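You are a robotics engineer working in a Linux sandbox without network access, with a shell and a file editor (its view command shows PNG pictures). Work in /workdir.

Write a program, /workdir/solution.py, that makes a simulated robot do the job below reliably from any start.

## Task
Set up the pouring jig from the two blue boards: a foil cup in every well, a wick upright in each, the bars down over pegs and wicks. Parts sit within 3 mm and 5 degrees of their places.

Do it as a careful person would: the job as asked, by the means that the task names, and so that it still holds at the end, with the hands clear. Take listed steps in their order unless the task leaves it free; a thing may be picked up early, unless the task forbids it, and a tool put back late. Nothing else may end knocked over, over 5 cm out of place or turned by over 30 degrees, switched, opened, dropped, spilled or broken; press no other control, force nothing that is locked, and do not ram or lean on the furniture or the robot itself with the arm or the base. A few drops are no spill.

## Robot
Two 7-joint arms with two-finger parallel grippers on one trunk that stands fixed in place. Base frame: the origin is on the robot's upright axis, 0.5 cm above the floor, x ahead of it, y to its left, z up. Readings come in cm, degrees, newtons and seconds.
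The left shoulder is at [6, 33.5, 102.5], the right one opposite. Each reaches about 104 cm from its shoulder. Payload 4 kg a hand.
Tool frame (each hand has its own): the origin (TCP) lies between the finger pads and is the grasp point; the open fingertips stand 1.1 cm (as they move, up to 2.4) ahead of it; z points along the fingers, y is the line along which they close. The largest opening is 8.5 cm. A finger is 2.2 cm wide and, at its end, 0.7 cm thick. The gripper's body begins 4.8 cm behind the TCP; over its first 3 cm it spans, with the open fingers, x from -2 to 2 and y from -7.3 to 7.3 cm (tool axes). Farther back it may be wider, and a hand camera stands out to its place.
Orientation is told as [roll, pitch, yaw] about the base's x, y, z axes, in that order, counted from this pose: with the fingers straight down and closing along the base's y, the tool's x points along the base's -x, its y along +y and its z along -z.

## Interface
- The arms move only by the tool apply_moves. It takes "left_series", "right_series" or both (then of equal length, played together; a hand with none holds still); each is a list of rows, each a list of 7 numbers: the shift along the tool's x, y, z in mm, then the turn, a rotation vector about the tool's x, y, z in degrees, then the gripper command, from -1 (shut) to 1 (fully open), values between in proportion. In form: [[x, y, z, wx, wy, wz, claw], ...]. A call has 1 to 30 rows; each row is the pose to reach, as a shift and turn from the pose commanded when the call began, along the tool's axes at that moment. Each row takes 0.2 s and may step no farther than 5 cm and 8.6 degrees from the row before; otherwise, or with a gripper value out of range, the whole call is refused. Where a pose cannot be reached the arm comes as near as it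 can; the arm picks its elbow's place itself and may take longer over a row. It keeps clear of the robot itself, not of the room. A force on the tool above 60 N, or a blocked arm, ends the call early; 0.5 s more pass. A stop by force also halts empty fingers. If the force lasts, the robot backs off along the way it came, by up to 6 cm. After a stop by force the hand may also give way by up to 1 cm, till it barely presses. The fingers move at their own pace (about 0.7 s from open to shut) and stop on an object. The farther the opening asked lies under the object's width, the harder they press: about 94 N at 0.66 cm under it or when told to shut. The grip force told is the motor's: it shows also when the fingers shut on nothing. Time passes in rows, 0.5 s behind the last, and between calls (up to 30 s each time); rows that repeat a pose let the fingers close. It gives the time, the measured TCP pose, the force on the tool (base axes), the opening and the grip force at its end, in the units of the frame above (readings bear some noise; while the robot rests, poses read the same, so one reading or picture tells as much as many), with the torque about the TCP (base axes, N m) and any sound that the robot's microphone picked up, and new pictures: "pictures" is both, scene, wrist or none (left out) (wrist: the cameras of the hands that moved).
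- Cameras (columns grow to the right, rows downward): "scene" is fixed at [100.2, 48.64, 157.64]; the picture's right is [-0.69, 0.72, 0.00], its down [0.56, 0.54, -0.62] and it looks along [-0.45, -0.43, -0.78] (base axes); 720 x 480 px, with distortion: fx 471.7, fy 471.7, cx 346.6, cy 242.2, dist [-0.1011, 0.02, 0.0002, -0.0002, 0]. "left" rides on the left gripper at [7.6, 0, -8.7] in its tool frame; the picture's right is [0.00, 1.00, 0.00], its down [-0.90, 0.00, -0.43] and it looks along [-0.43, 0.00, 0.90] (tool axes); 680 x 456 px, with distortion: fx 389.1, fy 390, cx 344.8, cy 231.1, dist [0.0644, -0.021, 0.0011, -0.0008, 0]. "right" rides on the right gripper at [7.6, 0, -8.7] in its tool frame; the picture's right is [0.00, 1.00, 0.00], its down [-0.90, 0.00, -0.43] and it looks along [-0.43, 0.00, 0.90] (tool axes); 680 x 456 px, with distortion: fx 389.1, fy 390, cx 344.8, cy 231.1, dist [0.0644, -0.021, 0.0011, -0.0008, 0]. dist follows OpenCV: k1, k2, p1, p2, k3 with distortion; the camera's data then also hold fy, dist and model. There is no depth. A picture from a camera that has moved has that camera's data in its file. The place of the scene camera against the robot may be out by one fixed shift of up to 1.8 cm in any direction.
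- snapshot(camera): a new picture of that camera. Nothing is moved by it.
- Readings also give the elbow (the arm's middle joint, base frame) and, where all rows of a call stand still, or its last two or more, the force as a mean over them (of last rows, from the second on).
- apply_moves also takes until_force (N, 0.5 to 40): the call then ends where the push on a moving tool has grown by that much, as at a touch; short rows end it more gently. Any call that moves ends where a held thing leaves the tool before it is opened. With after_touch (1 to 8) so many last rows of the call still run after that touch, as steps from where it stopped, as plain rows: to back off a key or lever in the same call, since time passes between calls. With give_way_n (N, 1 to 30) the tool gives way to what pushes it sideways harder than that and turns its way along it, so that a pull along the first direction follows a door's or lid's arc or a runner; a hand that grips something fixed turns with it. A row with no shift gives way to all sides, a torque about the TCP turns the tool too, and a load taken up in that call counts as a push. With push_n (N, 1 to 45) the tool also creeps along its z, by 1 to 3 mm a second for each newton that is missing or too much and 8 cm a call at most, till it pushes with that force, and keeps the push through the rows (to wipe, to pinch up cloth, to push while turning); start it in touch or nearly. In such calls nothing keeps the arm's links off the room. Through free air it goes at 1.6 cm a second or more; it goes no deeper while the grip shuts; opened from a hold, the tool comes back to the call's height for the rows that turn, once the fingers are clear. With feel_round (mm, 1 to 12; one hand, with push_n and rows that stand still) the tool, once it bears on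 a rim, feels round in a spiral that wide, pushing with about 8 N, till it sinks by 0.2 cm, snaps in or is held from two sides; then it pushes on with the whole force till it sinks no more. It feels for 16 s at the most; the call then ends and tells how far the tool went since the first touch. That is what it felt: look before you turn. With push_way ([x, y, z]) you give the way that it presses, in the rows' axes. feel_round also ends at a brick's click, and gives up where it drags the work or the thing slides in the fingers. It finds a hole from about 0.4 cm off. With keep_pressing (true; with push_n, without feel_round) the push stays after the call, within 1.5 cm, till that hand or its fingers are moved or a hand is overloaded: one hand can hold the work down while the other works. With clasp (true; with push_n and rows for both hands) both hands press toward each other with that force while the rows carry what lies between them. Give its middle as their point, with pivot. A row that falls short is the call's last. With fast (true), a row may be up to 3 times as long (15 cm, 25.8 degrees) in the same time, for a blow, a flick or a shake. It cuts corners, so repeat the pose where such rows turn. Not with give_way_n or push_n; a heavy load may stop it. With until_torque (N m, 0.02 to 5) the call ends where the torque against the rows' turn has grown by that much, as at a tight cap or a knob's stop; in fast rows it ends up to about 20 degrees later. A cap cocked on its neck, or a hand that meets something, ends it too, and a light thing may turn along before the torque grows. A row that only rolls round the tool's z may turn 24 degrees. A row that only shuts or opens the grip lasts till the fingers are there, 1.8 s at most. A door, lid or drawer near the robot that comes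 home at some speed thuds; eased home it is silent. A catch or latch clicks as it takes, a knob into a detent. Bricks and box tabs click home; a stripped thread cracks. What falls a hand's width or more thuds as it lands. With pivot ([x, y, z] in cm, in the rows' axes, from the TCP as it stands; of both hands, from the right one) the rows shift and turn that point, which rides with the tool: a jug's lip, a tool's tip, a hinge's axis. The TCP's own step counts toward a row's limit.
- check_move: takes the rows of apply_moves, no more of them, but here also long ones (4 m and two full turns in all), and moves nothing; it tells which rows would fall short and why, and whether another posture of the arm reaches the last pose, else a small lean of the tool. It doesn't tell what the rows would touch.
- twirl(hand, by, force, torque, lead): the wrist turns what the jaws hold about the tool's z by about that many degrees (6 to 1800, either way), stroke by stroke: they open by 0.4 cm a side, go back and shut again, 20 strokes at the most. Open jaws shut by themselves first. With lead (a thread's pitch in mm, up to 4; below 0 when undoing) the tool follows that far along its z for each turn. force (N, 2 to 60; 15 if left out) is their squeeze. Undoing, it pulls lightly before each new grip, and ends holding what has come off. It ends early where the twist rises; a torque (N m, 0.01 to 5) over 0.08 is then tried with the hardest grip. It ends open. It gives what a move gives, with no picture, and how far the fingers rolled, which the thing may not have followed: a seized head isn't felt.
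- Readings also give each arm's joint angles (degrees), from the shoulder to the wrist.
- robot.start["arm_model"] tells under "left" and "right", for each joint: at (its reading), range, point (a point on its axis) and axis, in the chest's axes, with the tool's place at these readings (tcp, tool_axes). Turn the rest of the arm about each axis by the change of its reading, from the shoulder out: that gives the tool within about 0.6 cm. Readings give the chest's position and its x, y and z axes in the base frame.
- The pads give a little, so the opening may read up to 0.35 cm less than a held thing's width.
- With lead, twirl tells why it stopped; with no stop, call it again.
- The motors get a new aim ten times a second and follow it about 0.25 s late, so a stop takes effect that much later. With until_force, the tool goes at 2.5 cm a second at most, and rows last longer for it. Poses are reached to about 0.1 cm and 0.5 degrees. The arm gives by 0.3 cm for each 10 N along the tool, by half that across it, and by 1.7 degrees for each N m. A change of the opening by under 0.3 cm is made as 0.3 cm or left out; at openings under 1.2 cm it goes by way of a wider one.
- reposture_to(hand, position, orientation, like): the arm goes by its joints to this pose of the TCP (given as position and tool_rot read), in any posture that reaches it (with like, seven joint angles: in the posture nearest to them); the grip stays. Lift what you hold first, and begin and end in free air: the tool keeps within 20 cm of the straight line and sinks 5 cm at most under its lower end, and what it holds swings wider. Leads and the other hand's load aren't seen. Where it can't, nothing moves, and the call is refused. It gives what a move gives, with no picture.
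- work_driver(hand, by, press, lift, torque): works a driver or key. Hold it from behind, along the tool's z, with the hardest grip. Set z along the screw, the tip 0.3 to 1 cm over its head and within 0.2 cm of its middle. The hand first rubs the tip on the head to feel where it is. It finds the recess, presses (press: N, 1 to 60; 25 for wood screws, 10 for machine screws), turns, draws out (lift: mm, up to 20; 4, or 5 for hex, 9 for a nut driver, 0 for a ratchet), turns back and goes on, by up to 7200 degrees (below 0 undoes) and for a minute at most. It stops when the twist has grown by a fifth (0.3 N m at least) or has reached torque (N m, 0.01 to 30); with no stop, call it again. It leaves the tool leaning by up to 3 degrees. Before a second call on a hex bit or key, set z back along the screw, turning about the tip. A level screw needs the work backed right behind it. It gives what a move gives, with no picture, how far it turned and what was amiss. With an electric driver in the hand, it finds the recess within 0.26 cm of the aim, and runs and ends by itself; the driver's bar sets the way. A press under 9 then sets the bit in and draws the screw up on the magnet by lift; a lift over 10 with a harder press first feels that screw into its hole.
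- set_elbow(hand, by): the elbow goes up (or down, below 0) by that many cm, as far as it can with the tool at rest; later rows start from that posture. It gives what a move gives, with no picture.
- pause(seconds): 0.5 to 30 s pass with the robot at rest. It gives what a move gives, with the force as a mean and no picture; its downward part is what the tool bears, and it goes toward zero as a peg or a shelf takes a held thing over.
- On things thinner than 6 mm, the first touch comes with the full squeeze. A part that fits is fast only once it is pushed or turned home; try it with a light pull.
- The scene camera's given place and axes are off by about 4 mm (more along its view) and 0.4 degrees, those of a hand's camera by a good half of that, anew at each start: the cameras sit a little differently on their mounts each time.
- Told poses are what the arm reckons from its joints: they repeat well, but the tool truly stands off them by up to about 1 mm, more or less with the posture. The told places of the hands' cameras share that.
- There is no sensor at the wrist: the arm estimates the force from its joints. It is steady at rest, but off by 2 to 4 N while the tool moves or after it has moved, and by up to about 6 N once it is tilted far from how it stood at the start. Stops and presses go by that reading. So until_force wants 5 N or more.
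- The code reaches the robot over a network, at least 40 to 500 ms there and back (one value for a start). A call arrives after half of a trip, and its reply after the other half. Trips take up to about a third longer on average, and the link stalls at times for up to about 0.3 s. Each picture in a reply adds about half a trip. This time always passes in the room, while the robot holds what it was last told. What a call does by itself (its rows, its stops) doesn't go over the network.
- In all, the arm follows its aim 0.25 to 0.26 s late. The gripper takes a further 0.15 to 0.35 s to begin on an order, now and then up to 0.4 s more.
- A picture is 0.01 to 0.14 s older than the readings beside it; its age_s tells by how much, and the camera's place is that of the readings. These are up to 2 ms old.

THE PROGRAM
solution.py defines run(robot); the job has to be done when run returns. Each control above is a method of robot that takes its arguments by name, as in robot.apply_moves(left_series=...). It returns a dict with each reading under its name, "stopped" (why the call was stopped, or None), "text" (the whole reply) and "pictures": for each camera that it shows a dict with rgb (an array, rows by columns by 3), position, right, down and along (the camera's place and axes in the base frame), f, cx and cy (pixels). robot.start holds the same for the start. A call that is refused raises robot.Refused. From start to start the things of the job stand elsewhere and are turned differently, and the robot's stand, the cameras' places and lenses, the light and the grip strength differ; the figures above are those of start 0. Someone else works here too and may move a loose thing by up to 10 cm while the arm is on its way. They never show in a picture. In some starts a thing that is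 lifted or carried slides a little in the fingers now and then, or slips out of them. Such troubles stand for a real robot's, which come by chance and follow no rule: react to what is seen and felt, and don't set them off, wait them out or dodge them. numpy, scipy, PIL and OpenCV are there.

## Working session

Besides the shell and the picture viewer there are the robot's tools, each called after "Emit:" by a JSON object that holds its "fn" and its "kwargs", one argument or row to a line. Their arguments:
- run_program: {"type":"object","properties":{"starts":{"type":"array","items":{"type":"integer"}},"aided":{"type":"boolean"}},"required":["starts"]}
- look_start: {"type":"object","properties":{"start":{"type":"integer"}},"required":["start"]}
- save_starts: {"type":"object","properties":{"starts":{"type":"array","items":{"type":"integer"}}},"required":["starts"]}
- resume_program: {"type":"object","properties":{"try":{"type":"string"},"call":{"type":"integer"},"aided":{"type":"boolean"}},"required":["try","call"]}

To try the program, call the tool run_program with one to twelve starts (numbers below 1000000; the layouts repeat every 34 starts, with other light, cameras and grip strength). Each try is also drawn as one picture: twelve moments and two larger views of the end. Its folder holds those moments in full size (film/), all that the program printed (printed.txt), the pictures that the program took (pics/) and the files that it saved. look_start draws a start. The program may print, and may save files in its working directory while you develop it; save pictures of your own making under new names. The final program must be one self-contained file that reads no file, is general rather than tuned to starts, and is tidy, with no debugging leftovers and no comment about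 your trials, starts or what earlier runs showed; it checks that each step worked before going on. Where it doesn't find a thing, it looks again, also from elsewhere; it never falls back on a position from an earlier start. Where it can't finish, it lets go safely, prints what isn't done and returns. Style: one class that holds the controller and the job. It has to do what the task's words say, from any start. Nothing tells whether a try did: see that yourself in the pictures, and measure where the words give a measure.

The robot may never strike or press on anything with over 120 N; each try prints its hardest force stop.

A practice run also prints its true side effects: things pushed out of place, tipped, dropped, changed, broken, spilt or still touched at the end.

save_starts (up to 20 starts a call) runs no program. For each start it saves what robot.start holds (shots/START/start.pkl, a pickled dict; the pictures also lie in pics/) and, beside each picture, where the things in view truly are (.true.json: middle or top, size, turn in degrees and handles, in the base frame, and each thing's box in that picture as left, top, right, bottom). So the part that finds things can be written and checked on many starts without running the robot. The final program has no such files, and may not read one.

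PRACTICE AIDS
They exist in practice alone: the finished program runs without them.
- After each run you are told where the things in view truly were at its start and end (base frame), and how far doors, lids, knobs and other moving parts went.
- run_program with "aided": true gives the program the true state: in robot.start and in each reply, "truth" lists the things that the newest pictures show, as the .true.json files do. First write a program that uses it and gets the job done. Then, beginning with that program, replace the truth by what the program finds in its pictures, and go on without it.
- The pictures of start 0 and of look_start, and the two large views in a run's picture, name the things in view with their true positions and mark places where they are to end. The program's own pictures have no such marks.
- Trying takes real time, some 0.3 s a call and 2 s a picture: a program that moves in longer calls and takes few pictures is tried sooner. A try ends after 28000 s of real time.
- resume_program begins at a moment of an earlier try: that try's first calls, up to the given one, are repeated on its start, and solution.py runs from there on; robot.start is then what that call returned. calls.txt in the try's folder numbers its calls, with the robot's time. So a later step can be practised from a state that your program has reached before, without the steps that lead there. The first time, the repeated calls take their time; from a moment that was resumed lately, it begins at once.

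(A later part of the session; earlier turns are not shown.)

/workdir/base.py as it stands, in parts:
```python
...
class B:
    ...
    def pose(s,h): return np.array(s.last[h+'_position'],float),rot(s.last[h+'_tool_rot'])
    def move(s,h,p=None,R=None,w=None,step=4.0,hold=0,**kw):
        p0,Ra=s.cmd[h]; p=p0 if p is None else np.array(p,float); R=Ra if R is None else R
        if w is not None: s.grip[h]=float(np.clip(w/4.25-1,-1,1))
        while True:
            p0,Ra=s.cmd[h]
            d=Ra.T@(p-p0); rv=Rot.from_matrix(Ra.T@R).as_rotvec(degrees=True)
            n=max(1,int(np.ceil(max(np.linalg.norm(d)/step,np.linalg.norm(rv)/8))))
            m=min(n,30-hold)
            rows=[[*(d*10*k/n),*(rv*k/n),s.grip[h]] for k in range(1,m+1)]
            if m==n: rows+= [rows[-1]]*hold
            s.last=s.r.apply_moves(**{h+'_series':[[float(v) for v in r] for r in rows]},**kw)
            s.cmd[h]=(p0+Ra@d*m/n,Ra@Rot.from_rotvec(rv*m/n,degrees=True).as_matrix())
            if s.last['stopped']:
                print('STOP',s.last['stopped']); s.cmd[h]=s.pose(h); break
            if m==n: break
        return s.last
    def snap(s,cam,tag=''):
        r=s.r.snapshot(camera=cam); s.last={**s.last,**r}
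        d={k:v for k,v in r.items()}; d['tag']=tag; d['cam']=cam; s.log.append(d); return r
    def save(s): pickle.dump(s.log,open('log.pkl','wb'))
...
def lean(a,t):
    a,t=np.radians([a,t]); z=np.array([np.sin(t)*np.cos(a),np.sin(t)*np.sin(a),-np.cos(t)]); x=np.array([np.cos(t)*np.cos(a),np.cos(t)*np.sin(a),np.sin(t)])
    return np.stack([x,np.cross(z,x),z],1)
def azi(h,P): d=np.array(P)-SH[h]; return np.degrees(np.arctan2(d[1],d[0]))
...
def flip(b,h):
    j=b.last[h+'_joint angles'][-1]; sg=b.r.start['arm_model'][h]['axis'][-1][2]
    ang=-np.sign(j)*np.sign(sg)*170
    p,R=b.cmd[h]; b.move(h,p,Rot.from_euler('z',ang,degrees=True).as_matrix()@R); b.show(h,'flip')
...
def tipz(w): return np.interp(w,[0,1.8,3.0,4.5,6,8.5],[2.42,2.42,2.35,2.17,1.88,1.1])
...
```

Emit:
{"fn": "run_program", "kwargs": {
  "starts": [4,3,38],
  "aided": true
}}

```text
start 4: the program ran to its end; ended at 202 s after 155 calls; force stops 0; side effects: tl cup1 broken; tl cup3 broken; picture: runs/012_start4/film.png
truly, at the start (base frame, cm): pouring jig middle [66.3, 0.2, 78.6], turned -91.0 degrees; pleated foil cup middle [56.5, 33.0, 77.5], turned -91.0 degrees; pleated foil cup middle [56.3, 26.2, 77.5], turned -68.0 degrees; pleated foil cup middle [54.4, 17.0, 77.5], turned 28.0 degrees; pleated foil cup middle [63.1, 32.9, 77.5], turned -22.0 degrees; pleated foil cup middle [62.9, 26.1, 77.5], turned 1.0 degrees; pleated foil cup middle [62.8, 19.3, 77.5], turned 24.0 degrees; pleated foil cup middle [69.6, 29.3, 77.5], turned 47.0 degrees; pleated foil cup middle [70.3, 17.4, 77.5], turned -39.0 degrees; long straight wick middle [72.7, -17.5, 78.4], turned -156.0 degrees; long straight wick middle [70.2, -44.0, 77.6], turned 44.0 degrees; long straight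 wick middle [75.3, -26.0, 76.2], turned -119.0 degrees; long straight wick middle [67.6, -17.1, 78.4], turned 178.0 degrees; long straight wick middle [58.5, -25.9, 78.4], turned -65.0 degrees; long straight wick middle [56.0, -17.6, 78.4], turned 145.0 degrees; long straight wick middle [59.0, -15.2, 77.6], turned 119.0 degrees
truly, at the end (base frame, cm): pouring jig middle [66.3, 0.2, 78.6], turned -91.0 degrees; pleated foil cup middle [56.5, 33.0, 77.5], turned -91.0 degrees; pleated foil cup middle [56.4, 26.2, 77.5], turned -68.0 degrees; pleated foil cup middle [54.4, 17.0, 77.5], turned 26.0 degrees; pleated foil cup middle [63.0, 32.8, 77.5], turned -16.0 degrees; pleated foil cup middle [63.0, 26.1, 77.5], turned 2.0 degrees; pleated foil cup middle [62.8, 19.3, 77.5], turned 24.0 degrees; pleated foil cup middle [69.6, 29.3, 77.5], turned 47.0 degrees; pleated foil cup middle [70.3, 17.4, 77.5], turned -39.0 degrees; long straight wick middle [72.7, -17.5, 78.4], turned -156.0 degrees; long straight wick middle [70.2, -44.0, 77.6], turned 44.0 degrees; long straight wick middle [75.3, -26.0, 76.2], turned -119.0 degrees; long straight wick middle [67.6, -17.1, 78.4], turned 178.0 degrees; long straight wick middle [58.5, -25.9, 78.4], turned -65.0 degrees; long straight wick middle [56.0, -17.6, 78.4], turned 145.0 degrees; long straight wick middle [59.0, -15.2, 77.6], turned 119.0 degrees
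flip left t 7.3 pos [45.04, 39.92, 104.9] err [ 0.04 -0.08 -0.1 ] [0.13 0.18 0.1 ] F [0.2, 1.8, 0.4] w 8.5 gf 0.1 J [-23.0, 13.6, -16.5, 91.0, 4.1, 76.1, 15.9]
air 3.82/0.1,3.82/0.0 3.82/0.0,3.82/0.0 3.82/0.0,3.82/0.1 3.82/0.1,3.82/0.1 3.82/0.0,3.82/0.1 3.82/0.0,3.82/0.0 3.82/0.0,3.82/0.1 3.82/0.0,3.82/0.1
0 3.98:4.06/0.0 3.94:3.94/0.1 3.90:3.94/0.1 3.86:3.86/0.7 3.82:3.86/0.3 3.78:3.78/0.5 3.74:3.67/3.2 | lifted [0. 0. 3.] 0 [3.9, 3.9, 1.6] 3.67 3.4
STOP stopped in row 3 (left hand): the held thing left the tool; the commanded pose is now the measured one
1 3.98:3.98/0.0 3.94:3.98/0.0 3.90:3.98/0.0 3.86:3.86/0.2 3.82:3.86/0.7 3.78:3.78/0.5 3.74:3.71/0.0 3.70:3.71/0.0 3.66:3.71/0.0 3.62:3.59/0.0 3.58:3.59/0.1 3.54:3.51/0.0 | lifted [0.1 0.  0. ] 0 [3.9, 3.9, 1.6] 3.94 0.0
2 3.98:4.02/0.0 3.94:3.94/0.0 3.90:3.94/0.0 3.86:3.94/0.0 3.82:3.78/0.0 3.78:3.78/0.1 3.74:3.74/0.0 3.70:3.74/0.2 3.66:3.67/0.8 3.62:3.67/0.4 3.58:3.63/1.4 | lifted [0.1 0.  3.1] 0 [3.9, 3.9, 1.6] 3.63 1.1
STOP stopped in row 3 (left hand): the held thing left the tool; the commanded pose is now the measured one
3 3.98:4.06/0.0 3.94:3.94/0.0 3.90:3.94/0.1 3.86:3.82/0.1 3.82:3.82/0.0 3.78:3.82/0.0 3.74:3.74/1.0 3.70:3.74/0.2 3.66:3.63/0.2 3.62:3.63/0.1 3.58:3.55/0.0 3.54:3.55/0.0 | lifted [-0.1 -0.1  0. ] 0 [3.9, 3.9, 1.6] 3.98 0.0
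4 3.98:3.98/0.1 3.94:3.98/0.0 3.90:3.98/0.0 3.86:3.82/0.0 3.82:3.82/0.0 3.78:3.74/0.6 3.74:3.78/0.5 3.70:3.71/1.2 | lifted [0. 0. 3.] 0 [3.9, 3.9, 1.6] 3.71 1.4

start 3: the program ran to its end; ended at 166 s after 107 calls; force stops 0; side effects: none; picture: runs/012_start3/film.png
truly, at the start (base frame, cm): pouring jig middle [63.4, 16.6, 78.9], turned -86.0 degrees; pleated foil cup middle [50.3, 51.6, 77.8], turned 21.0 degrees; pleated foil cup middle [53.9, 43.6, 77.8], turned -60.0 degrees; pleated foil cup middle [57.9, 35.0, 77.8], turned -148.0 degrees; pleated foil cup middle [59.6, 51.1, 77.8], turned -14.0 degrees; pleated foil cup middle [60.4, 44.4, 77.8], turned 9.0 degrees; pleated foil cup middle [68.5, 35.9, 77.8], turned 106.0 degrees; pleated foil cup middle [66.6, 48.6, 77.8], turned 55.0 degrees; pleated foil cup middle [67.4, 41.8, 77.8], turned 78.0 degrees; long straight wick middle [72.0, -6.1, 78.7], turned 99.0 degrees; long straight wick middle [58.0, -2.1, 78.7], turned 132.0 degrees; long straight wick middle [73.2, -2.4, 77.9], turned -141.0 degrees; long straight wick middle [61.8, 1.0, 77.9], turned -102.0 degrees; long straight wick middle [54.0, -8.1, 77.9], turned -14.0 degrees; long straight wick middle [54.1, -13.4, 77.9], turned -63.0 degrees; long straight wick middle [67.7, -7.5, 78.7], turned 176.0 degrees
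truly, at the end (base frame, cm): pouring jig middle [63.4, 16.6, 78.9], turned -86.0 degrees; pleated foil cup middle [50.3, 51.6, 77.8], turned 20.0 degrees; pleated foil cup middle [53.9, 43.6, 77.8], turned -61.0 degrees; pleated foil cup middle [57.9, 35.0, 77.8], turned -148.0 degrees; pleated foil cup middle [59.6, 51.1, 77.8], turned -14.0 degrees; pleated foil cup middle [60.5, 44.4, 77.8], turned 9.0 degrees; pleated foil cup middle [68.5, 35.9, 77.8], turned 106.0 degrees; pleated foil cup middle [66.6, 48.6, 77.8], turned 55.0 degrees; pleated foil cup middle [67.4, 41.8, 77.8], turned 78.0 degrees; long straight wick middle [72.0, -6.1, 78.7], turned 99.0 degrees; long straight wick middle [58.0, -2.1, 78.7], turned 132.0 degrees; long straight wick middle [73.2, -2.4, 77.9], turned -141.0 degrees; long straight wick middle [61.8, 1.0, 77.9], turned -102.0 degrees; long straight wick middle [54.0, -8.1, 77.9], turned -14.0 degrees; long straight wick middle [54.1, -13.4, 77.9], turned -63.0 degrees; long straight wick middle [67.7, -7.5, 78.7], turned 176.0 degrees
flip left t 6.7 pos [44.97, 40.04, 105.01] err [-0.03  0.04  0.01] [0.3  0.05 0.  ] F [-1.1, 0.0, 0.1] w 8.53 gf 0.1 J [1.2, 12.4, 14.4, 91.9, -2.9, 76.1, 3.6]
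air 3.77/0.0,3.77/0.1 3.77/0.2,3.77/0.0 3.77/0.0,3.77/0.0 3.77/0.0,3.77/0.1 3.77/0.1,3.77/0.0 3.77/0.0,3.77/0.0 3.77/0.0,3.77/0.0 3.77/0.1,3.77/0.0
0 3.98:3.94/0.1 3.94:3.94/0.0 3.90:3.88/0.3 3.86:3.88/0.4 3.82:3.84/2.1 | lifted [0. 0. 3.] 0 [3.9, 3.9, 1.6] 3.84 2.7
1 3.98:4.01/0.1 3.94:3.91/0.0 3.90:3.91/0.0 3.86:3.91/0.1 3.82:3.81/0.0 3.78:3.81/0.1 3.74:3.77/1.9 | lifted [0. 0. 3.] 0 [3.9, 3.9, 1.6] 3.77 1.6
2 3.98:4.05/0.1 3.94:3.91/0.0 3.90:3.91/0.2 3.86:3.88/1.0 3.82:3.88/0.5 3.78:3.84/3.1 | lifted [ 0.  -0.1  3. ] 0 [3.9, 3.9, 1.6] 3.84 2.9
3 3.98:4.01/0.0 3.94:4.01/0.0 3.90:3.88/0.0 3.86:3.91/0.1 3.82:3.84/1.3 | lifted [0. 0. 3.] 0 [3.9, 3.9, 1.6] 3.84 1.1
4 3.98:4.05/0.0 3.94:3.91/0.0 3.90:3.91/0.1 3.86:3.84/1.2 | lifted [0. 0. 3.] 0 [3.9, 3.9, 1.6] 3.84 0.4

start 38: the program ran to its end; ended at 158 s after 113 calls; force stops 0; side effects: none; picture: runs/012_start38/film.png
truly, at the start (base frame, cm): pouring jig middle [66.3, 0.2, 78.6], turned -91.0 degrees; pleated foil cup middle [56.5, 33.0, 77.5], turned -91.0 degrees; pleated foil cup middle [56.3, 26.2, 77.5], turned -68.0 degrees; pleated foil cup middle [54.4, 17.0, 77.5], turned 28.0 degrees; pleated foil cup middle [63.1, 32.9, 77.5], turned -22.0 degrees; pleated foil cup middle [62.9, 26.1, 77.5], turned 1.0 degrees; pleated foil cup middle [62.8, 19.3, 77.5], turned 24.0 degrees; pleated foil cup middle [69.6, 29.3, 77.5], turned 47.0 degrees; pleated foil cup middle [70.3, 17.4, 77.5], turned -39.0 degrees; long straight wick middle [72.7, -17.5, 78.4], turned -156.0 degrees; long straight wick middle [70.2, -44.0, 77.6], turned 44.0 degrees; long straight wick middle [75.9, -26.3, 76.2], turned 112.0 degrees; long straight wick middle [67.6, -17.1, 78.4], turned 178.0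 degrees; long straight wick middle [58.5, -25.9, 78.4], turned -65.0 degrees; long straight wick middle [56.0, -17.6, 78.4], turned 145.0 degrees; long straight wick middle [59.0, -15.2, 77.6], turned 119.0 degrees
truly, at the end (base frame, cm): pouring jig middle [66.3, 0.2, 78.6], turned -91.0 degrees; pleated foil cup middle [56.5, 33.0, 77.5], turned -91.0 degrees; pleated foil cup middle [56.4, 26.2, 77.5], turned -68.0 degrees; pleated foil cup middle [54.3, 17.0, 77.5], turned 27.0 degrees; pleated foil cup middle [63.1, 32.9, 77.5], turned -21.0 degrees; pleated foil cup middle [62.9, 26.1, 77.5], turned 1.0 degrees; pleated foil cup middle [62.8, 19.3, 77.5], turned 24.0 degrees; pleated foil cup middle [69.6, 29.3, 77.5], turned 47.0 degrees; pleated foil cup middle [70.3, 17.4, 77.5], turned -39.0 degrees; long straight wick middle [72.7, -17.5, 78.4], turned -156.0 degrees; long straight wick middle [70.2, -44.0, 77.6], turned 44.0 degrees; long straight wick middle [75.9, -26.3, 76.2], turned 112.0 degrees; long straight wick middle [67.6, -17.1, 78.4], turned 178.0 degrees; long straight wick middle [58.5, -25.9, 78.4], turned -65.0 degrees; long straight wick middle [56.0, -17.6, 78.4], turned 145.0 degrees; long straight wick middle [59.0, -15.2, 77.6], turned 119.0 degrees
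flip left t 7.2 pos [45.01, 39.99, 105.02] err [ 0.01 -0.01  0.02] [-0.21 -0.06 -0.1 ] F [0.3, -1.0, -2.0] w 8.51 gf 0.0 J [-23.7, 13.5, -16.7, 90.9, 3.7, 76.3, 16.5]
air 3.84/0.0,3.84/0.0 3.84/0.1,3.84/0.1 3.84/0.2,3.84/0.0 3.84/0.5,3.84/0.0 3.84/0.2,3.84/0.0 3.84/0.1,3.84/0.0 3.84/0.0,3.84/0.1 3.84/0.0,3.84/0.1
0 3.98:4.03/0.1 3.94:3.90/0.0 3.90:3.90/0.0 3.86:3.87/0.9 3.82:3.87/1.0 3.78:3.84/3.0 | lifted [0.  0.  3.1] 0 [3.9, 3.9, 1.6] 3.84 3.5
1 3.98:4.00/0.1 3.94:4.00/0.1 3.90:3.90/0.1 3.86:3.90/0.0 3.82:3.84/2.3 | lifted [0. 0. 3.] 0 [3.9, 3.9, 1.6] 3.84 1.9
2 3.98:4.03/0.0 3.94:3.90/0.0 3.90:3.90/0.0 3.86:3.84/0.2 3.82:3.84/0.0 3.78:3.84/0.0 3.74:3.78/1.0 3.70:3.78/1.1 | lifted [0. 0. 3.] 0 [3.9, 3.9, 1.6] 3.78 0.8
3 3.98:3.97/0.1 3.94:3.97/0.0 3.90:3.97/0.0 3.86:3.84/0.2 3.82:3.84/0.1 3.78:3.81/1.8 | lifted [0. 0. 3.] 0 [3.9, 3.9, 1.6] 3.81 2.0
4 3.98:4.00/0.0 3.94:3.97/0.1 3.90:3.87/0.0 3.86:3.87/0.0 3.82:3.81/1.4 | lifted [0. 0. 3.] 0 [3.9, 3.9, 1.6] 3.81 1.7
```

```bash
cd /workdir; cat base.py > solution.py; cat >> solution.py <<'E'
def run(robot):
    b=B(robot); h='left'
    b.move('left',[45,40,105]); flip(b,'left')
    T=[t for t in robot.start['truth'] if 'cup' in t['name'] and t['tilt']==0]
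    f=lambda r:'%.2f/%.1f'%(r[h+'_gripper_width'],r[h+'_grip_force'])
    for i,(t,w) in enumerate(zip(T[:3],(1.65,1.8,2.0))):
        c=np.array(t['centre']); R=lean(azi(h,c),0); p=c+[0,0,2.42]
        b.move(h,p+[0,0,4],R,w=1.2)
        for k in range(3):
            b.move(h,p,R,step=1); r1=b.move(h,w=w)
            r=b.move(h,p+[0,0,3],R,step=1,pictures='wrist')
            cs=[u for u in r['truth'] if 'cup' in u['name']]; u=min(cs,key=lambda u:np.linalg.norm(np.array(u['centre'])[:2]-c[:2]))
            print('in',i,w,f(r1),'| lifted',np.round(np.array(u['centre'])-c,1),u['tilt'],f(r))
            b.move(h,p+[0,0,0.1],R,step=1); b.move(h,w=1.2); b.move(h,p+[0,0,4],R)
    for i,(t,w) in enumerate(zip(T[3:],(3.82,3.78,3.74,3.7,3.6))):
        c=np.array(t['centre']); R=lean(azi(h,c),20)
        tip=c+[0,0,0.15]+R[:,2]*0.2
        p=tip-R[:,2]*tipz(3.9)
        b.move(h,p+[0,0,5],R,w=4.6)
        b.move(h,p,R,step=2)
        print('cup',i+3,w,'rel yaw',round(t['yaw']-azi(h,c),1))
        for k in range(6):
            b.move(h,w=w+0.35)
            g=w/4.25-1; n=k%3+1; t0=b.last['clock']
            r=robot.apply_moves(left_series=[[0,0,0,0,0.3,0,g]]*n); out=['%.1f'%(r['clock']-t0),f(r),'S'*bool(r['stopped'])]
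            for j in range(2): r=robot.pause(seconds=0.5); out+=[f(r),'S'*bool(r['stopped'])]
            r=robot.apply_moves(left_series=[[0,0,0,0,-0.3,0,g]]); out+=[f(r),'S'*bool(r['stopped'])]; b.last=r
            print('  ',n,*out)
        b.move(h,w=4.6)
        b.move(h,p+[0,0,5],R)
    b.move(h,b.cmd[h][0]+[-5,0,8],R); b.snap(h,'after'); b.save()
E
```

```text
(no output)
```

Emit:
{"fn": "run_program", "kwargs": {
  "starts": [4,38],
  "aided": true
}}

```text
start 4: the program ran to its end; ended at 287 s after 231 calls; force stops 0; side effects: tl cup0 broken; tl cup1 broken; tl cup2 broken; tl cup3 broken; tl cup7 broken; picture: runs/013_start4/film.png
truly, at the start (base frame, cm): pouring jig middle [66.3, 0.2, 78.6], turned -91.0 degrees; pleated foil cup middle [56.5, 33.0, 77.5], turned -91.0 degrees; pleated foil cup middle [56.3, 26.2, 77.5], turned -68.0 degrees; pleated foil cup middle [54.4, 17.0, 77.5], turned 28.0 degrees; pleated foil cup middle [63.1, 32.9, 77.5], turned -22.0 degrees; pleated foil cup middle [62.9, 26.1, 77.5], turned 1.0 degrees; pleated foil cup middle [62.8, 19.3, 77.5], turned 24.0 degrees; pleated foil cup middle [69.6, 29.3, 77.5], turned 47.0 degrees; pleated foil cup middle [70.3, 17.4, 77.5], turned -39.0 degrees; long straight wick middle [72.7, -17.5, 78.4], turned -156.0 degrees; long straight wick middle [70.2, -44.0, 77.6], turned 44.0 degrees; long straight wick middle [75.3, -26.0, 76.2], turned -119.0 degrees; long straight wick middle [67.6, -17.1, 78.4], turned 178.0 degrees; long straight wick middle [58.5, -25.9, 78.4], turned -65.0 degrees; long straight wick middle [56.0, -17.6, 78.4], turned 145.0 degrees; long straight wick middle [59.0, -15.2, 77.6], turned 119.0 degrees
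truly, at the end (base frame, cm): pouring jig middle [66.3, 0.2, 78.6], turned -91.0 degrees; pleated foil cup middle [59.6, 28.3, 77.2], turned -126.0 degrees; pleated foil cup middle [56.6, 25.9, 77.2], turned -70.0 degrees; pleated foil cup middle [54.7, 16.6, 77.2], turned 28.0 degrees; pleated foil cup middle [58.1, 31.9, 77.2], turned -21.0 degrees; pleated foil cup middle [63.7, 26.0, 77.5], turned 2.0 degrees; pleated foil cup middle [62.9, 19.4, 77.5], turned 24.0 degrees; pleated foil cup middle [69.5, 29.3, 77.5], turned 41.0 degrees; pleated foil cup middle [70.4, 17.4, 77.5], turned -37.0 degrees; long straight wick middle [72.7, -17.5, 78.4], turned -156.0 degrees; long straight wick middle [70.2, -44.0, 77.6], turned 44.0 degrees; long straight wick middle [75.3, -26.0, 76.2], turned -119.0 degrees; long straight wick middle [67.6, -17.1, 78.4], turned 178.0 degrees; long straight wick middle [58.5, -25.9, 78.4], turned -65.0 degrees; long straight wick middle [56.0, -17.6, 78.4], turned 145.0 degrees; long straight wick middle [59.0, -15.2, 77.6], turned 119.0 degrees
flip left t 7.3 pos [45.04, 39.92, 104.9] err [ 0.04 -0.08 -0.1 ] [0.13 0.18 0.1 ] F [0.2, 1.8, 0.4] w 8.5 gf 0.1 J [-23.0, 13.6, -16.5, 91.0, 4.1, 76.1, 15.9]
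in 0 1.65 1.60/0.0 | lifted [-0.1  0.   2.7] 0 1.60/0.1
in 0 1.65 1.64/0.1 | lifted [0.  0.  2.9] 0 1.64/0.0
in 0 1.65 1.64/0.1 | lifted [0.  0.2 3.1] 2 1.64/0.1
in 1 1.8 1.83/0.1 | lifted [ 0.   0.  -0.2] 0 1.79/0.0
in 1 1.8 1.79/0.0 | lifted [0.  0.1 3.1] 1 1.79/0.1
in 1 1.8 1.79/0.1 | lifted [0.  0.  3.1] 1 1.79/0.0
in 2 2.0 1.91/0.0 | lifted [0.  0.  3.2] 1 1.91/0.0
in 2 2.0 2.03/0.1 | lifted [0.  0.  3.2] 1 2.03/0.1
in 2 2.0 2.03/0.2 | lifted [0.  0.  3.1] 2 2.07/0.1
cup 3 3.82 rel yaw -21.4
   1 1.2 3.82/0.1  3.82/0.0  3.82/0.1  3.82/0.1 
   2 0.9 3.82/0.1  3.82/0.1  3.82/0.0  3.82/0.1 
   3 1.1 3.82/0.1  3.82/0.1  3.82/0.1  3.82/0.0 
   1 1.2 3.82/0.0  3.82/0.0  3.82/0.3  3.82/0.0 
   2 0.9 3.82/0.0  3.82/0.0  3.82/0.1  3.82/0.1 
   3 1.1 3.82/0.0  3.82/0.0  3.82/0.1  3.82/0.0 
cup 4 3.78 rel yaw 8.4
   1 1.3 3.82/0.3  3.82/0.4  3.82/0.1  3.82/0.0 
   2 1.0 3.82/0.2  3.82/0.1  3.82/0.1  3.82/0.0 
   3 1.2 3.74/0.4  3.74/0.3  3.74/0.4  3.74/0.7 
   1 1.3 3.78/0.0  3.78/0.7  3.78/0.7  3.78/0.8 
   2 1.4 3.78/0.0  3.78/0.3  3.78/0.2  3.78/0.5 
   3 1.1 3.78/0.5  3.78/0.1  3.78/0.5  3.78/0.4 
cup 5 3.74 rel yaw 38.0
   1 1.3 3.74/0.4  3.74/0.4  3.74/0.8  3.74/1.1 
   2 1.0 3.74/0.3  3.74/0.2  3.74/0.7  3.74/0.2 
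   3 1.2 3.78/0.6  3.78/0.6  3.78/0.8  3.78/0.6 
   1 1.3 3.78/0.9  3.78/0.3  3.78/0.1  3.78/0.7 
   2 1.5 3.82/1.0  3.78/0.8  3.82/1.0  3.82/1.0 
   3 1.1 3.74/1.1  3.74/0.6  3.74/0.9  3.74/1.2 
cup 6 3.7 rel yaw 50.8
   1 2.1 3.74/0.9  3.74/0.6  3.74/1.1  3.74/0.5 
   2 0.9 3.67/0.5  3.67/0.8  3.67/0.7  3.67/0.7 
   3 1.1 3.71/1.0  3.71/0.5  3.71/0.8  3.71/0.6 
   1 1.2 3.71/0.2  3.71/1.5  3.71/0.9  3.71/1.0 
   2 1.4 3.74/0.8  3.74/0.7  3.74/0.5  3.74/0.5 
   3 1.2 3.74/0.1  3.74/0.1  3.74/0.2  3.74/0.1 
cup 7 3.6 rel yaw -24.9
   1 1.3 3.24/17.5  3.55/0.0  3.55/0.1  3.55/0.0 S
   2 1.0 3.55/0.0  3.55/0.1  3.55/0.0  3.55/0.0 
   3 1.2 3.55/0.0  3.55/0.1  3.55/0.0  3.55/0.0 
   1 1.3 3.55/0.0  3.55/0.1  3.55/0.0  3.55/0.1 
   2 1.0 3.55/0.0  3.55/0.1  3.55/0.1  3.55/0.1 
   3 1.2 3.55/0.1  3.55/0.0  3.55/0.0  3.55/0.1

start 38: the program ran to its end; ended at 289 s after 231 calls; force stops 0; side effects: none; picture: runs/013_start38/film.png
truly, at the start (base frame, cm): pouring jig middle [66.3, 0.2, 78.6], turned -91.0 degrees; pleated foil cup middle [56.5, 33.0, 77.5], turned -91.0 degrees; pleated foil cup middle [56.3, 26.2, 77.5], turned -68.0 degrees; pleated foil cup middle [54.4, 17.0, 77.5], turned 28.0 degrees; pleated foil cup middle [63.1, 32.9, 77.5], turned -22.0 degrees; pleated foil cup middle [62.9, 26.1, 77.5], turned 1.0 degrees; pleated foil cup middle [62.8, 19.3, 77.5], turned 24.0 degrees; pleated foil cup middle [69.6, 29.3, 77.5], turned 47.0 degrees; pleated foil cup middle [70.3, 17.4, 77.5], turned -39.0 degrees; long straight wick middle [72.7, -17.5, 78.4], turned -156.0 degrees; long straight wick middle [70.2, -44.0, 77.6], turned 44.0 degrees; long straight wick middle [75.9, -26.3, 76.2], turned 112.0 degrees;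 long straight wick middle [67.6, -17.1, 78.4], turned 178.0 degrees; long straight wick middle [58.5, -25.9, 78.4], turned -65.0 degrees; long straight wick middle [56.0, -17.6, 78.4], turned 145.0 degrees; long straight wick middle [59.0, -15.2, 77.6], turned 119.0 degrees
truly, at the end (base frame, cm): pouring jig middle [66.3, 0.2, 78.6], turned -91.0 degrees; pleated foil cup middle [56.3, 33.0, 77.5], turned -94.0 degrees; pleated foil cup middle [56.1, 26.3, 77.5], turned -57.0 degrees; pleated foil cup middle [54.1, 17.3, 77.5], turned 21.0 degrees; pleated foil cup middle [63.1, 32.8, 77.5], turned -22.0 degrees; pleated foil cup middle [63.0, 26.1, 77.5], turned 2.0 degrees; pleated foil cup middle [62.8, 19.2, 77.5], turned 24.0 degrees; pleated foil cup middle [69.6, 29.3, 77.5], turned 46.0 degrees; pleated foil cup middle [70.4, 17.3, 77.5], turned -38.0 degrees; long straight wick middle [72.7, -17.5, 78.4], turned -156.0 degrees; long straight wick middle [70.2, -44.0, 77.6], turned 44.0 degrees; long straight wick middle [75.9, -26.3, 76.2], turned 112.0 degrees; long straight wick middle [67.6, -17.1, 78.4], turned 178.0 degrees; long straight wick middle [58.5, -25.9, 78.4], turned -65.0 degrees; long straight wick middle [56.0, -17.6, 78.4], turned 145.0 degrees; long straight wick middle [59.0, -15.2, 77.6], turned 119.0 degrees
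flip left t 7.2 pos [45.01, 39.99, 105.02] err [ 0.01 -0.01  0.02] [-0.21 -0.06 -0.1 ] F [0.3, -1.0, -2.0] w 8.51 gf 0.0 J [-23.7, 13.5, -16.7, 90.9, 3.7, 76.3, 16.5]
in 0 1.65 1.63/0.1 | lifted [-0.1  0.   2.8] 0 1.63/0.1
in 0 1.65 1.63/0.1 | lifted [0.  0.  2.8] 0 1.63/0.1
in 0 1.65 1.63/0.1 | lifted [-0.1  0.   2.7] 0 1.63/0.0
in 1 1.8 1.79/0.0 | lifted [-0.1  0.   2.7] 0 1.79/0.1
in 1 1.8 1.79/0.0 | lifted [-0.1  0.   2.7] 0 1.79/0.0
in 1 1.8 1.82/0.0 | lifted [-0.1 -0.1  2.8] 0 1.82/0.0
in 2 2.0 1.98/0.2 | lifted [0.  0.  2.8] 0 1.98/0.0
in 2 2.0 2.08/0.0 | lifted [-0.1  0.   2.8] 0 2.08/0.1
in 2 2.0 2.05/0.0 | lifted [-0.1  0.   2.8] 0 2.05/0.0
cup 3 3.82 rel yaw -21.4
   1 1.4 3.84/0.9  3.84/1.0  3.84/1.1  3.84/0.8 
   2 1.1 3.84/0.7  3.84/0.4  3.84/0.9  3.84/0.5 
   3 1.3 3.84/0.3  3.84/0.3  3.84/0.1  3.84/0.8 
   1 1.4 3.84/0.1  3.84/0.6  3.84/0.1  3.84/0.5 
   2 1.1 3.84/0.2  3.84/0.4  3.84/0.2  3.84/0.3 
   3 1.3 3.84/0.1  3.84/0.1  3.84/0.0  3.84/0.0 
cup 4 3.78 rel yaw 8.4
   1 1.4 3.84/0.0  3.84/0.1  3.84/0.2  3.84/0.0 
   2 1.1 3.84/0.1  3.84/0.1  3.84/0.0  3.84/0.1 
   3 1.3 3.84/0.0  3.84/0.1  3.84/0.2  3.84/0.1 
   1 1.4 3.84/0.0  3.84/0.1  3.84/0.0  3.84/0.1 
   2 1.1 3.84/0.0  3.84/0.1  3.84/0.1  3.84/0.0 
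   3 1.3 3.84/0.0  3.84/0.1  3.84/0.1  3.84/0.1 
cup 5 3.74 rel yaw 38.0
   1 1.4 3.81/3.5  3.81/3.6  3.81/3.3  3.81/3.2 
   2 1.6 3.84/1.7  3.84/1.8  3.84/1.5  3.84/1.2 
   3 1.2 3.81/4.2  3.81/4.0  3.81/4.4  3.81/4.8 
   1 1.3 3.81/2.7  3.81/2.1  3.81/2.0  3.81/1.7 
   2 1.6 3.84/0.8  3.84/1.3  3.84/0.7  3.84/1.5 
   3 1.2 3.81/4.1  3.81/4.3  3.81/4.0  3.81/4.3 
cup 6 3.7 rel yaw 50.8
   1 1.4 3.78/5.4  3.78/5.7  3.78/5.3  3.78/5.8 
   2 1.6 3.55/55.9  3.68/0.5  3.71/0.8  3.71/0.6 S
   3 1.3 3.71/0.8  3.71/0.7  3.71/0.6  3.71/0.4 
   1 1.4 3.71/0.3  3.71/0.2  3.71/0.1  3.71/0.1 
   2 1.1 3.71/0.7  3.71/0.3  3.71/0.3  3.71/0.2 
   3 1.3 3.71/0.1  3.71/0.1  3.71/0.1  3.71/0.0 
cup 7 3.6 rel yaw -24.9
   1 1.4 3.81/9.4  3.81/9.1  3.81/9.5  3.81/9.1 
   2 1.1 3.81/8.5  3.81/8.3  3.81/8.9  3.81/8.5 
   3 2.3 3.58/17.8  3.65/4.4  3.65/4.2  3.65/3.8 S
   1 1.4 3.68/1.9  3.68/1.7  3.68/2.6  3.68/2.0 
   2 1.6 3.68/1.1  3.68/1.2  3.68/1.2  3.68/1.0 
   3 1.3 3.68/0.7  3.68/1.1  3.68/0.3  3.68/0.5
```

```bash
cd /workdir; cat base.py > solution.py; cat >> solution.py <<'E'
def run(robot):
    b=B(robot); h='left'; rng=np.random.default_rng(1)
    b.move('left',[45,40,105]); flip(b,'left')
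    T=[t for t in robot.start['truth'] if 'cup' in t['name'] and t['tilt']==0]
    f=lambda r:'%d/%.1f'%(round(r[h+'_gripper_width']*100-300),r[h+'_grip_force'])
    for i,(t,w) in enumerate(zip(T,(3.80,3.78,3.76,3.74,3.72,3.78,3.76,3.74))):
        c=np.array(t['centre']); out=[]
        for k in range(14):
            R=lean(azi(h,c)+rng.uniform(-15,15),20)
            tip=c+[0,0,0.15]+R[:,2]*0.2
            p=tip-R[:,2]*tipz(3.9)
            if k==0: b.move(h,p+[0,0,5],R,w=4.6)
            b.move(h,p,R,step=2)
            if k==0: b.move(h,w=w+0.35)
            r=b.move(h,w=w,hold=2); out.append(f(r)+'S'*bool(r['stopped']))
            b.move(h,w=w+0.35)
        print(i,w,*out)
        b.move(h,w=4.6)
        b.move(h,p+[0,0,5],R)
    b.move(h,b.cmd[h][0]+[-5,3,12],R); b.snap(h,'after'); b.save()
E
sed -i "s/print('STOP',s.last\['stopped'\]); //" solution.py
```

```text
(no output)
```

Emit:
{"fn": "run_program", "kwargs": {
  "starts": [4],
  "aided": true
}}

```text
start 4: the program ran to its end; ended at 430 s after 372 calls; force stops 0; side effects: tl cup1 broken; tl cup3 broken; tl cup7 broken; picture: runs/014_start4/film.png
truly, at the start (base frame, cm): pouring jig middle [66.3, 0.2, 78.6], turned -91.0 degrees; pleated foil cup middle [56.5, 33.0, 77.5], turned -91.0 degrees; pleated foil cup middle [56.3, 26.2, 77.5], turned -68.0 degrees; pleated foil cup middle [54.4, 17.0, 77.5], turned 28.0 degrees; pleated foil cup middle [63.1, 32.9, 77.5], turned -22.0 degrees; pleated foil cup middle [62.9, 26.1, 77.5], turned 1.0 degrees; pleated foil cup middle [62.8, 19.3, 77.5], turned 24.0 degrees; pleated foil cup middle [69.6, 29.3, 77.5], turned 47.0 degrees; pleated foil cup middle [70.3, 17.4, 77.5], turned -39.0 degrees; long straight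 wick middle [72.7, -17.5, 78.4], turned -156.0 degrees; long straight wick middle [70.2, -44.0, 77.6], turned 44.0 degrees; long straight wick middle [75.3, -26.0, 76.2], turned -119.0 degrees; long straight wick middle [67.6, -17.1, 78.4], turned 178.0 degrees; long straight wick middle [58.5, -25.9, 78.4], turned -65.0 degrees; long straight wick middle [56.0, -17.6, 78.4], turned 145.0 degrees; long straight wick middle [59.0, -15.2, 77.6], turned 119.0 degrees
truly, at the end (base frame, cm): pouring jig middle [66.3, 0.2, 78.6], turned -91.0 degrees; pleated foil cup middle [56.5, 33.0, 77.5], turned -92.0 degrees; pleated foil cup middle [59.1, 22.4, 77.3], turned -72.0 degrees; pleated foil cup middle [54.5, 17.0, 77.5], turned 28.0 degrees; pleated foil cup middle [63.1, 32.9, 77.5], turned -22.0 degrees; pleated foil cup middle [62.9, 26.1, 77.5], turned 0.0 degrees; pleated foil cup middle [62.8, 19.3, 77.5], turned 23.0 degrees; pleated foil cup middle [69.6, 29.3, 77.5], turned 46.0 degrees; pleated foil cup middle [70.4, 17.4, 77.5], turned -38.0 degrees; long straight wick middle [72.7, -17.5, 78.4], turned -156.0 degrees; long straight wick middle [70.2, -44.0, 77.6], turned 44.0 degrees; long straight wick middle [75.3, -26.0, 76.2], turned -119.0 degrees; long straight wick middle [67.6, -17.1, 78.4], turned 178.0 degrees; long straight wick middle [58.5, -25.9, 78.4], turned -65.0 degrees; long straight wick middle [56.0, -17.6, 78.4], turned 145.0 degrees; long straight wick middle [59.0, -15.2, 77.6], turned 119.0 degrees
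flip left t 6.7 pos [44.96, 39.99, 104.97] err [-0.04 -0.01 -0.03] [-0.3   0.05  0.3 ] F [-0.2, 3.4, -0.4] w 8.5 gf 0.0 J [-23.6, 13.5, -16.6, 91.0, 3.7, 76.2, 16.3]
0 3.8 86/0.9 82/0.0 82/0.0 82/0.1 86/0.3 78/0.7 78/0.8 82/1.2 82/0.2 82/0.0 82/0.0 86/0.1 78/1.1 82/0.8
1 3.78 82/1.2 82/0.6 82/0.0 82/0.0 82/0.0 82/0.0 82/0.1 74/0.1 74/0.1 74/0.2 74/0.1 74/0.0 74/0.0 74/0.0
2 3.76 78/1.0 78/0.1 78/0.0 82/0.2 78/0.0 82/0.5 74/0.9 74/0.3 78/0.7 78/0.0 78/0.1 82/0.6 78/0.1 82/0.4
3 3.74 74/0.6 74/0.1 78/0.1S 71/0.0 78/0.0 71/0.0 71/0.0 71/0.1 71/0.1 71/0.0 71/0.1 71/0.1 71/0.1 71/0.0
4 3.72 74/1.0 67/2.9 78/0.6 78/0.6 78/0.2 78/1.1 71/1.0 74/0.7 74/0.8 74/0.0 74/0.0 78/0.9 71/0.9 74/0.2
5 3.78 82/0.1 74/0.9 78/0.9 78/0.5 82/0.6 82/0.2 86/0.4 78/0.7 78/0.7 82/0.7 82/0.4 82/0.1 86/0.5 74/0.1
6 3.76 78/1.0 82/0.7 78/0.2 82/0.7 74/0.8 78/0.5 78/0.0 78/0.8 82/0.7 74/1.1 78/1.0 78/0.3 82/1.1 78/0.0
7 3.74 74/0.1 78/1.2 78/0.1S 78/0.1 78/0.1 78/0.0 71/0.1 71/0.0 71/0.0 71/0.1 71/0.1 71/0.1 71/0.1 71/0.0
```

```bash
cd /workdir; cat base.py > solution.py; cat >> solution.py <<'E'
def run(robot):
    b=B(robot); h='left'; rng=np.random.default_rng(2)
    b.move('left',[45,40,105]); flip(b,'left')
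    T=[t for t in robot.start['truth'] if 'cup' in t['name'] and t['tilt']==0]
    f=lambda r:'%d/%.1f'%(round(r[h+'_gripper_width']*100-300),r[h+'_grip_force'])+'S'*bool(r['stopped'])
    for i,t in enumerate(T):
        c=np.array(t['centre']); out=[]
        for k in range(8 if i<7 else 1):
            R=lean(azi(h,c)+rng.uniform(-15,15),20)
            tip=c+[0,0,0.15]+R[:,2]*0.2
            p=tip-R[:,2]*tipz(3.9)
            if k==0: b.move(h,p+[0,0,5],R,w=4.6)
            b.move(h,p,R,step=2)
            if i==7:
                r=robot.twirl(hand=h,by=-6,force=2,lead=-1); print(r['text']); b.last=r; b.cmd[h]=b.pose(h); break
            for j,w in enumerate((3.84,3.79,3.74,3.69,3.64)):
                r=b.move(h,w=w)
                if r[h+'_grip_force']>0.35 or r['stopped']: break
                b.move(h,w=w+0.35)
            o='%d:'%j+f(r)
            rows=[[*(R.T@np.array(d)*10),0,0,0,b.grip[h]] for d in ([0,0,1],[0,0,2.5],[1,0,2.5],[-1,0,2.5],[0,0,2],[0,0,1],[0,0,.3])]
            r=robot.apply_moves(left_series=rows); b.cmd[h]=(p+[0,0,.3],R); b.last=r
            if r['stopped']: b.cmd[h]=b.pose(h); print(r['text'][:300])
            out.append(o+'>'+f(r))
            b.move(h,w=4.6)
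        print(i,*out)
        b.move(h,w=4.6)
        b.move(h,p+[0,0,5],R)
    b.move(h,b.cmd[h][0]+[-5,3,12],R); b.snap(h,'after'); b.save()
E
sed -i "s/print('STOP',s.last\['stopped'\]); //" solution.py
```

```text
(no output)
```

Emit:
{"fn": "run_program", "kwargs": {
  "starts": [4],
  "aided": true
}}

```text
start 4: the program ran to its end; ended at 573 s after 446 calls; force stops 0; side effects: tl cup7 broken; picture: runs/015_start4/film.png
truly, at the start (base frame, cm): pouring jig middle [66.3, 0.2, 78.6], turned -91.0 degrees; pleated foil cup middle [56.5, 33.0, 77.5], turned -91.0 degrees; pleated foil cup middle [56.3, 26.2, 77.5], turned -68.0 degrees; pleated foil cup middle [54.4, 17.0, 77.5], turned 28.0 degrees; pleated foil cup middle [63.1, 32.9, 77.5], turned -22.0 degrees; pleated foil cup middle [62.9, 26.1, 77.5], turned 1.0 degrees; pleated foil cup middle [62.8, 19.3, 77.5], turned 24.0 degrees; pleated foil cup middle [69.6, 29.3, 77.5], turned 47.0 degrees; pleated foil cup middle [70.3, 17.4, 77.5], turned -39.0 degrees; long straight wick middle [72.7, -17.5, 78.4], turned -156.0 degrees; long straight wick middle [70.2, -44.0, 77.6], turned 44.0 degrees; long straight wick middle [75.3, -26.0, 76.2], turned -119.0 degrees; long straight wick middle [67.6, -17.1, 78.4], turned 178.0 degrees; long straight wick middle [58.5, -25.9, 78.4], turned -65.0 degrees; long straight wick middle [56.0, -17.6, 78.4], turned 145.0 degrees; long straight wick middle [59.0, -15.2, 77.6], turned 119.0 degrees
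truly, at the end (base frame, cm): pouring jig middle [66.3, 0.2, 78.6], turned -91.0 degrees; pleated foil cup middle [56.6, 33.0, 77.5], turned -89.0 degrees; pleated foil cup middle [56.3, 26.2, 77.5], turned -62.0 degrees; pleated foil cup middle [54.4, 17.0, 77.5], turned 28.0 degrees; pleated foil cup middle [63.1, 32.9, 77.5], turned -25.0 degrees; pleated foil cup middle [62.8, 26.1, 77.5], turned 9.0 degrees; pleated foil cup middle [62.7, 19.3, 77.5], turned 27.0 degrees; pleated foil cup middle [69.3, 26.8, 77.5], turned 51.0 degrees; pleated foil cup middle [70.4, 17.3, 77.5], turned -27.0 degrees; long straight wick middle [72.7, -17.5, 78.4], turned -156.0 degrees; long straight wick middle [70.2, -44.0, 77.6], turned 44.0 degrees; long straight wick middle [75.3, -26.0, 76.2], turned -119.0 degrees; long straight wick middle [67.6, -17.1, 78.4], turned 178.0 degrees; long straight wick middle [58.5, -25.9, 78.4], turned -65.0 degrees; long straight wick middle [56.0, -17.6, 78.4], turned 145.0 degrees; long straight wick middle [59.0, -15.2, 77.6], turned 119.0 degrees
flip left t 7.3 pos [45.04, 39.92, 104.9] err [ 0.04 -0.08 -0.1 ] [0.13 0.18 0.1 ] F [0.2, 1.8, 0.4] w 8.5 gf 0.1 J [-23.0, 13.6, -16.5, 91.0, 4.1, 76.1, 15.9]
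0 2:78/0.6>78/0.9 1:78/0.8>78/0.8 1:82/1.2>82/0.1 2:74/0.7>74/0.6 1:78/0.9>78/0.9 1:78/0.5>78/1.2 1:78/0.7>78/0.4 2:71/0.6>71/0.8
1 0:82/0.5>82/0.4 0:86/0.4>86/0.1 1:78/0.8>78/0.4 4:67/0.4>67/0.8 1:78/1.1>78/0.6 1:82/0.7>78/0.7 0:82/0.8>82/0.7 0:86/0.4>82/0.4
2 0:86/1.0>86/1.1 1:78/0.4>78/0.2 1:78/0.9>78/1.0 0:82/0.7>82/0.7 2:74/0.4>74/0.6 3:67/0.6>67/0.9 1:78/0.5>78/0.5 1:82/0.4>82/0.1
3 2:74/0.7>71/1.0 0:86/0.8>82/0.1 1:78/0.6>78/0.5 1:78/0.6>78/0.6 2:74/0.6>74/0.7 2:74/0.8>74/1.6 3:67/0.5>67/0.7 1:78/1.0>78/0.4
4 0:82/0.8>82/0.8 0:82/0.6>82/0.6 1:78/0.5>78/0.7 1:78/0.9>78/0.3 3:59/2.9>59/2.5 3:71/0.7>71/0.8 0:82/1.0>82/0.5 2:74/0.7>74/0.6
5 0:86/0.4>86/0.8 0:86/0.4>86/0.3 1:78/0.8>78/0.8 2:74/1.3>74/0.9 1:78/0.6>78/0.7 3:71/0.4>71/0.6 2:74/0.5>74/0.8 2:74/1.0>74/0.9
6 4:63/0.1>98/0.0 4:63/0.1>98/0.0 4:63/0.1>98/0.0 4:63/0.1>98/0.1 4:67/0.1>98/0.1 4:67/0.1>98/0.0 4:63/0.1>98/0.0 4:63/0.1>98/0.1
clock: 568.8
left_position: [69.43, 17.54, 79.6]
left_tool_rot: [2.3, 20.1, 175.2]
left_wrist_force: [1.1, 2.8, -1.3]
left_mean force: [1.09, 2.72, -0.53]
left_wrist_torque: [-0.34, 0.05, -0.05]
left_gripper_width: 2.92
left_grip_force: 0.0
left_joint angles: [10.2, 49.2, -6.6, 84.1, 12.5, 27.1, -18.6]
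left_elbow: [37.42, 27.91, 130.0]
right_position: [47.79, -25.85, 106.01]
right_tool_rot: [0.0, 0.0, 0.0]
right_wrist_force: [0.2, 1.0, -0.4]
right_mean force: [0.1, 1.12, -0.33]
right_wrist_torque: [-0.14, 0.02, 0.08]
right_gripper_width: 8.5
right_grip_force: 0.1
right_joint angles: [-25.7, 23.7, -52.9, 83.8, 18.8, 81.8, 152.5]
right_elbow: [20.5, -40.81, 141.2]
chest position: [0.01, 0.0, 102.48]
chest axes: [[1.0, 0.0, 0.0], [0.0, 1.0, 0.0], [0.0, 0.0, 1.0]]
fingers rolled: -6.0
strokes: 1
7
```

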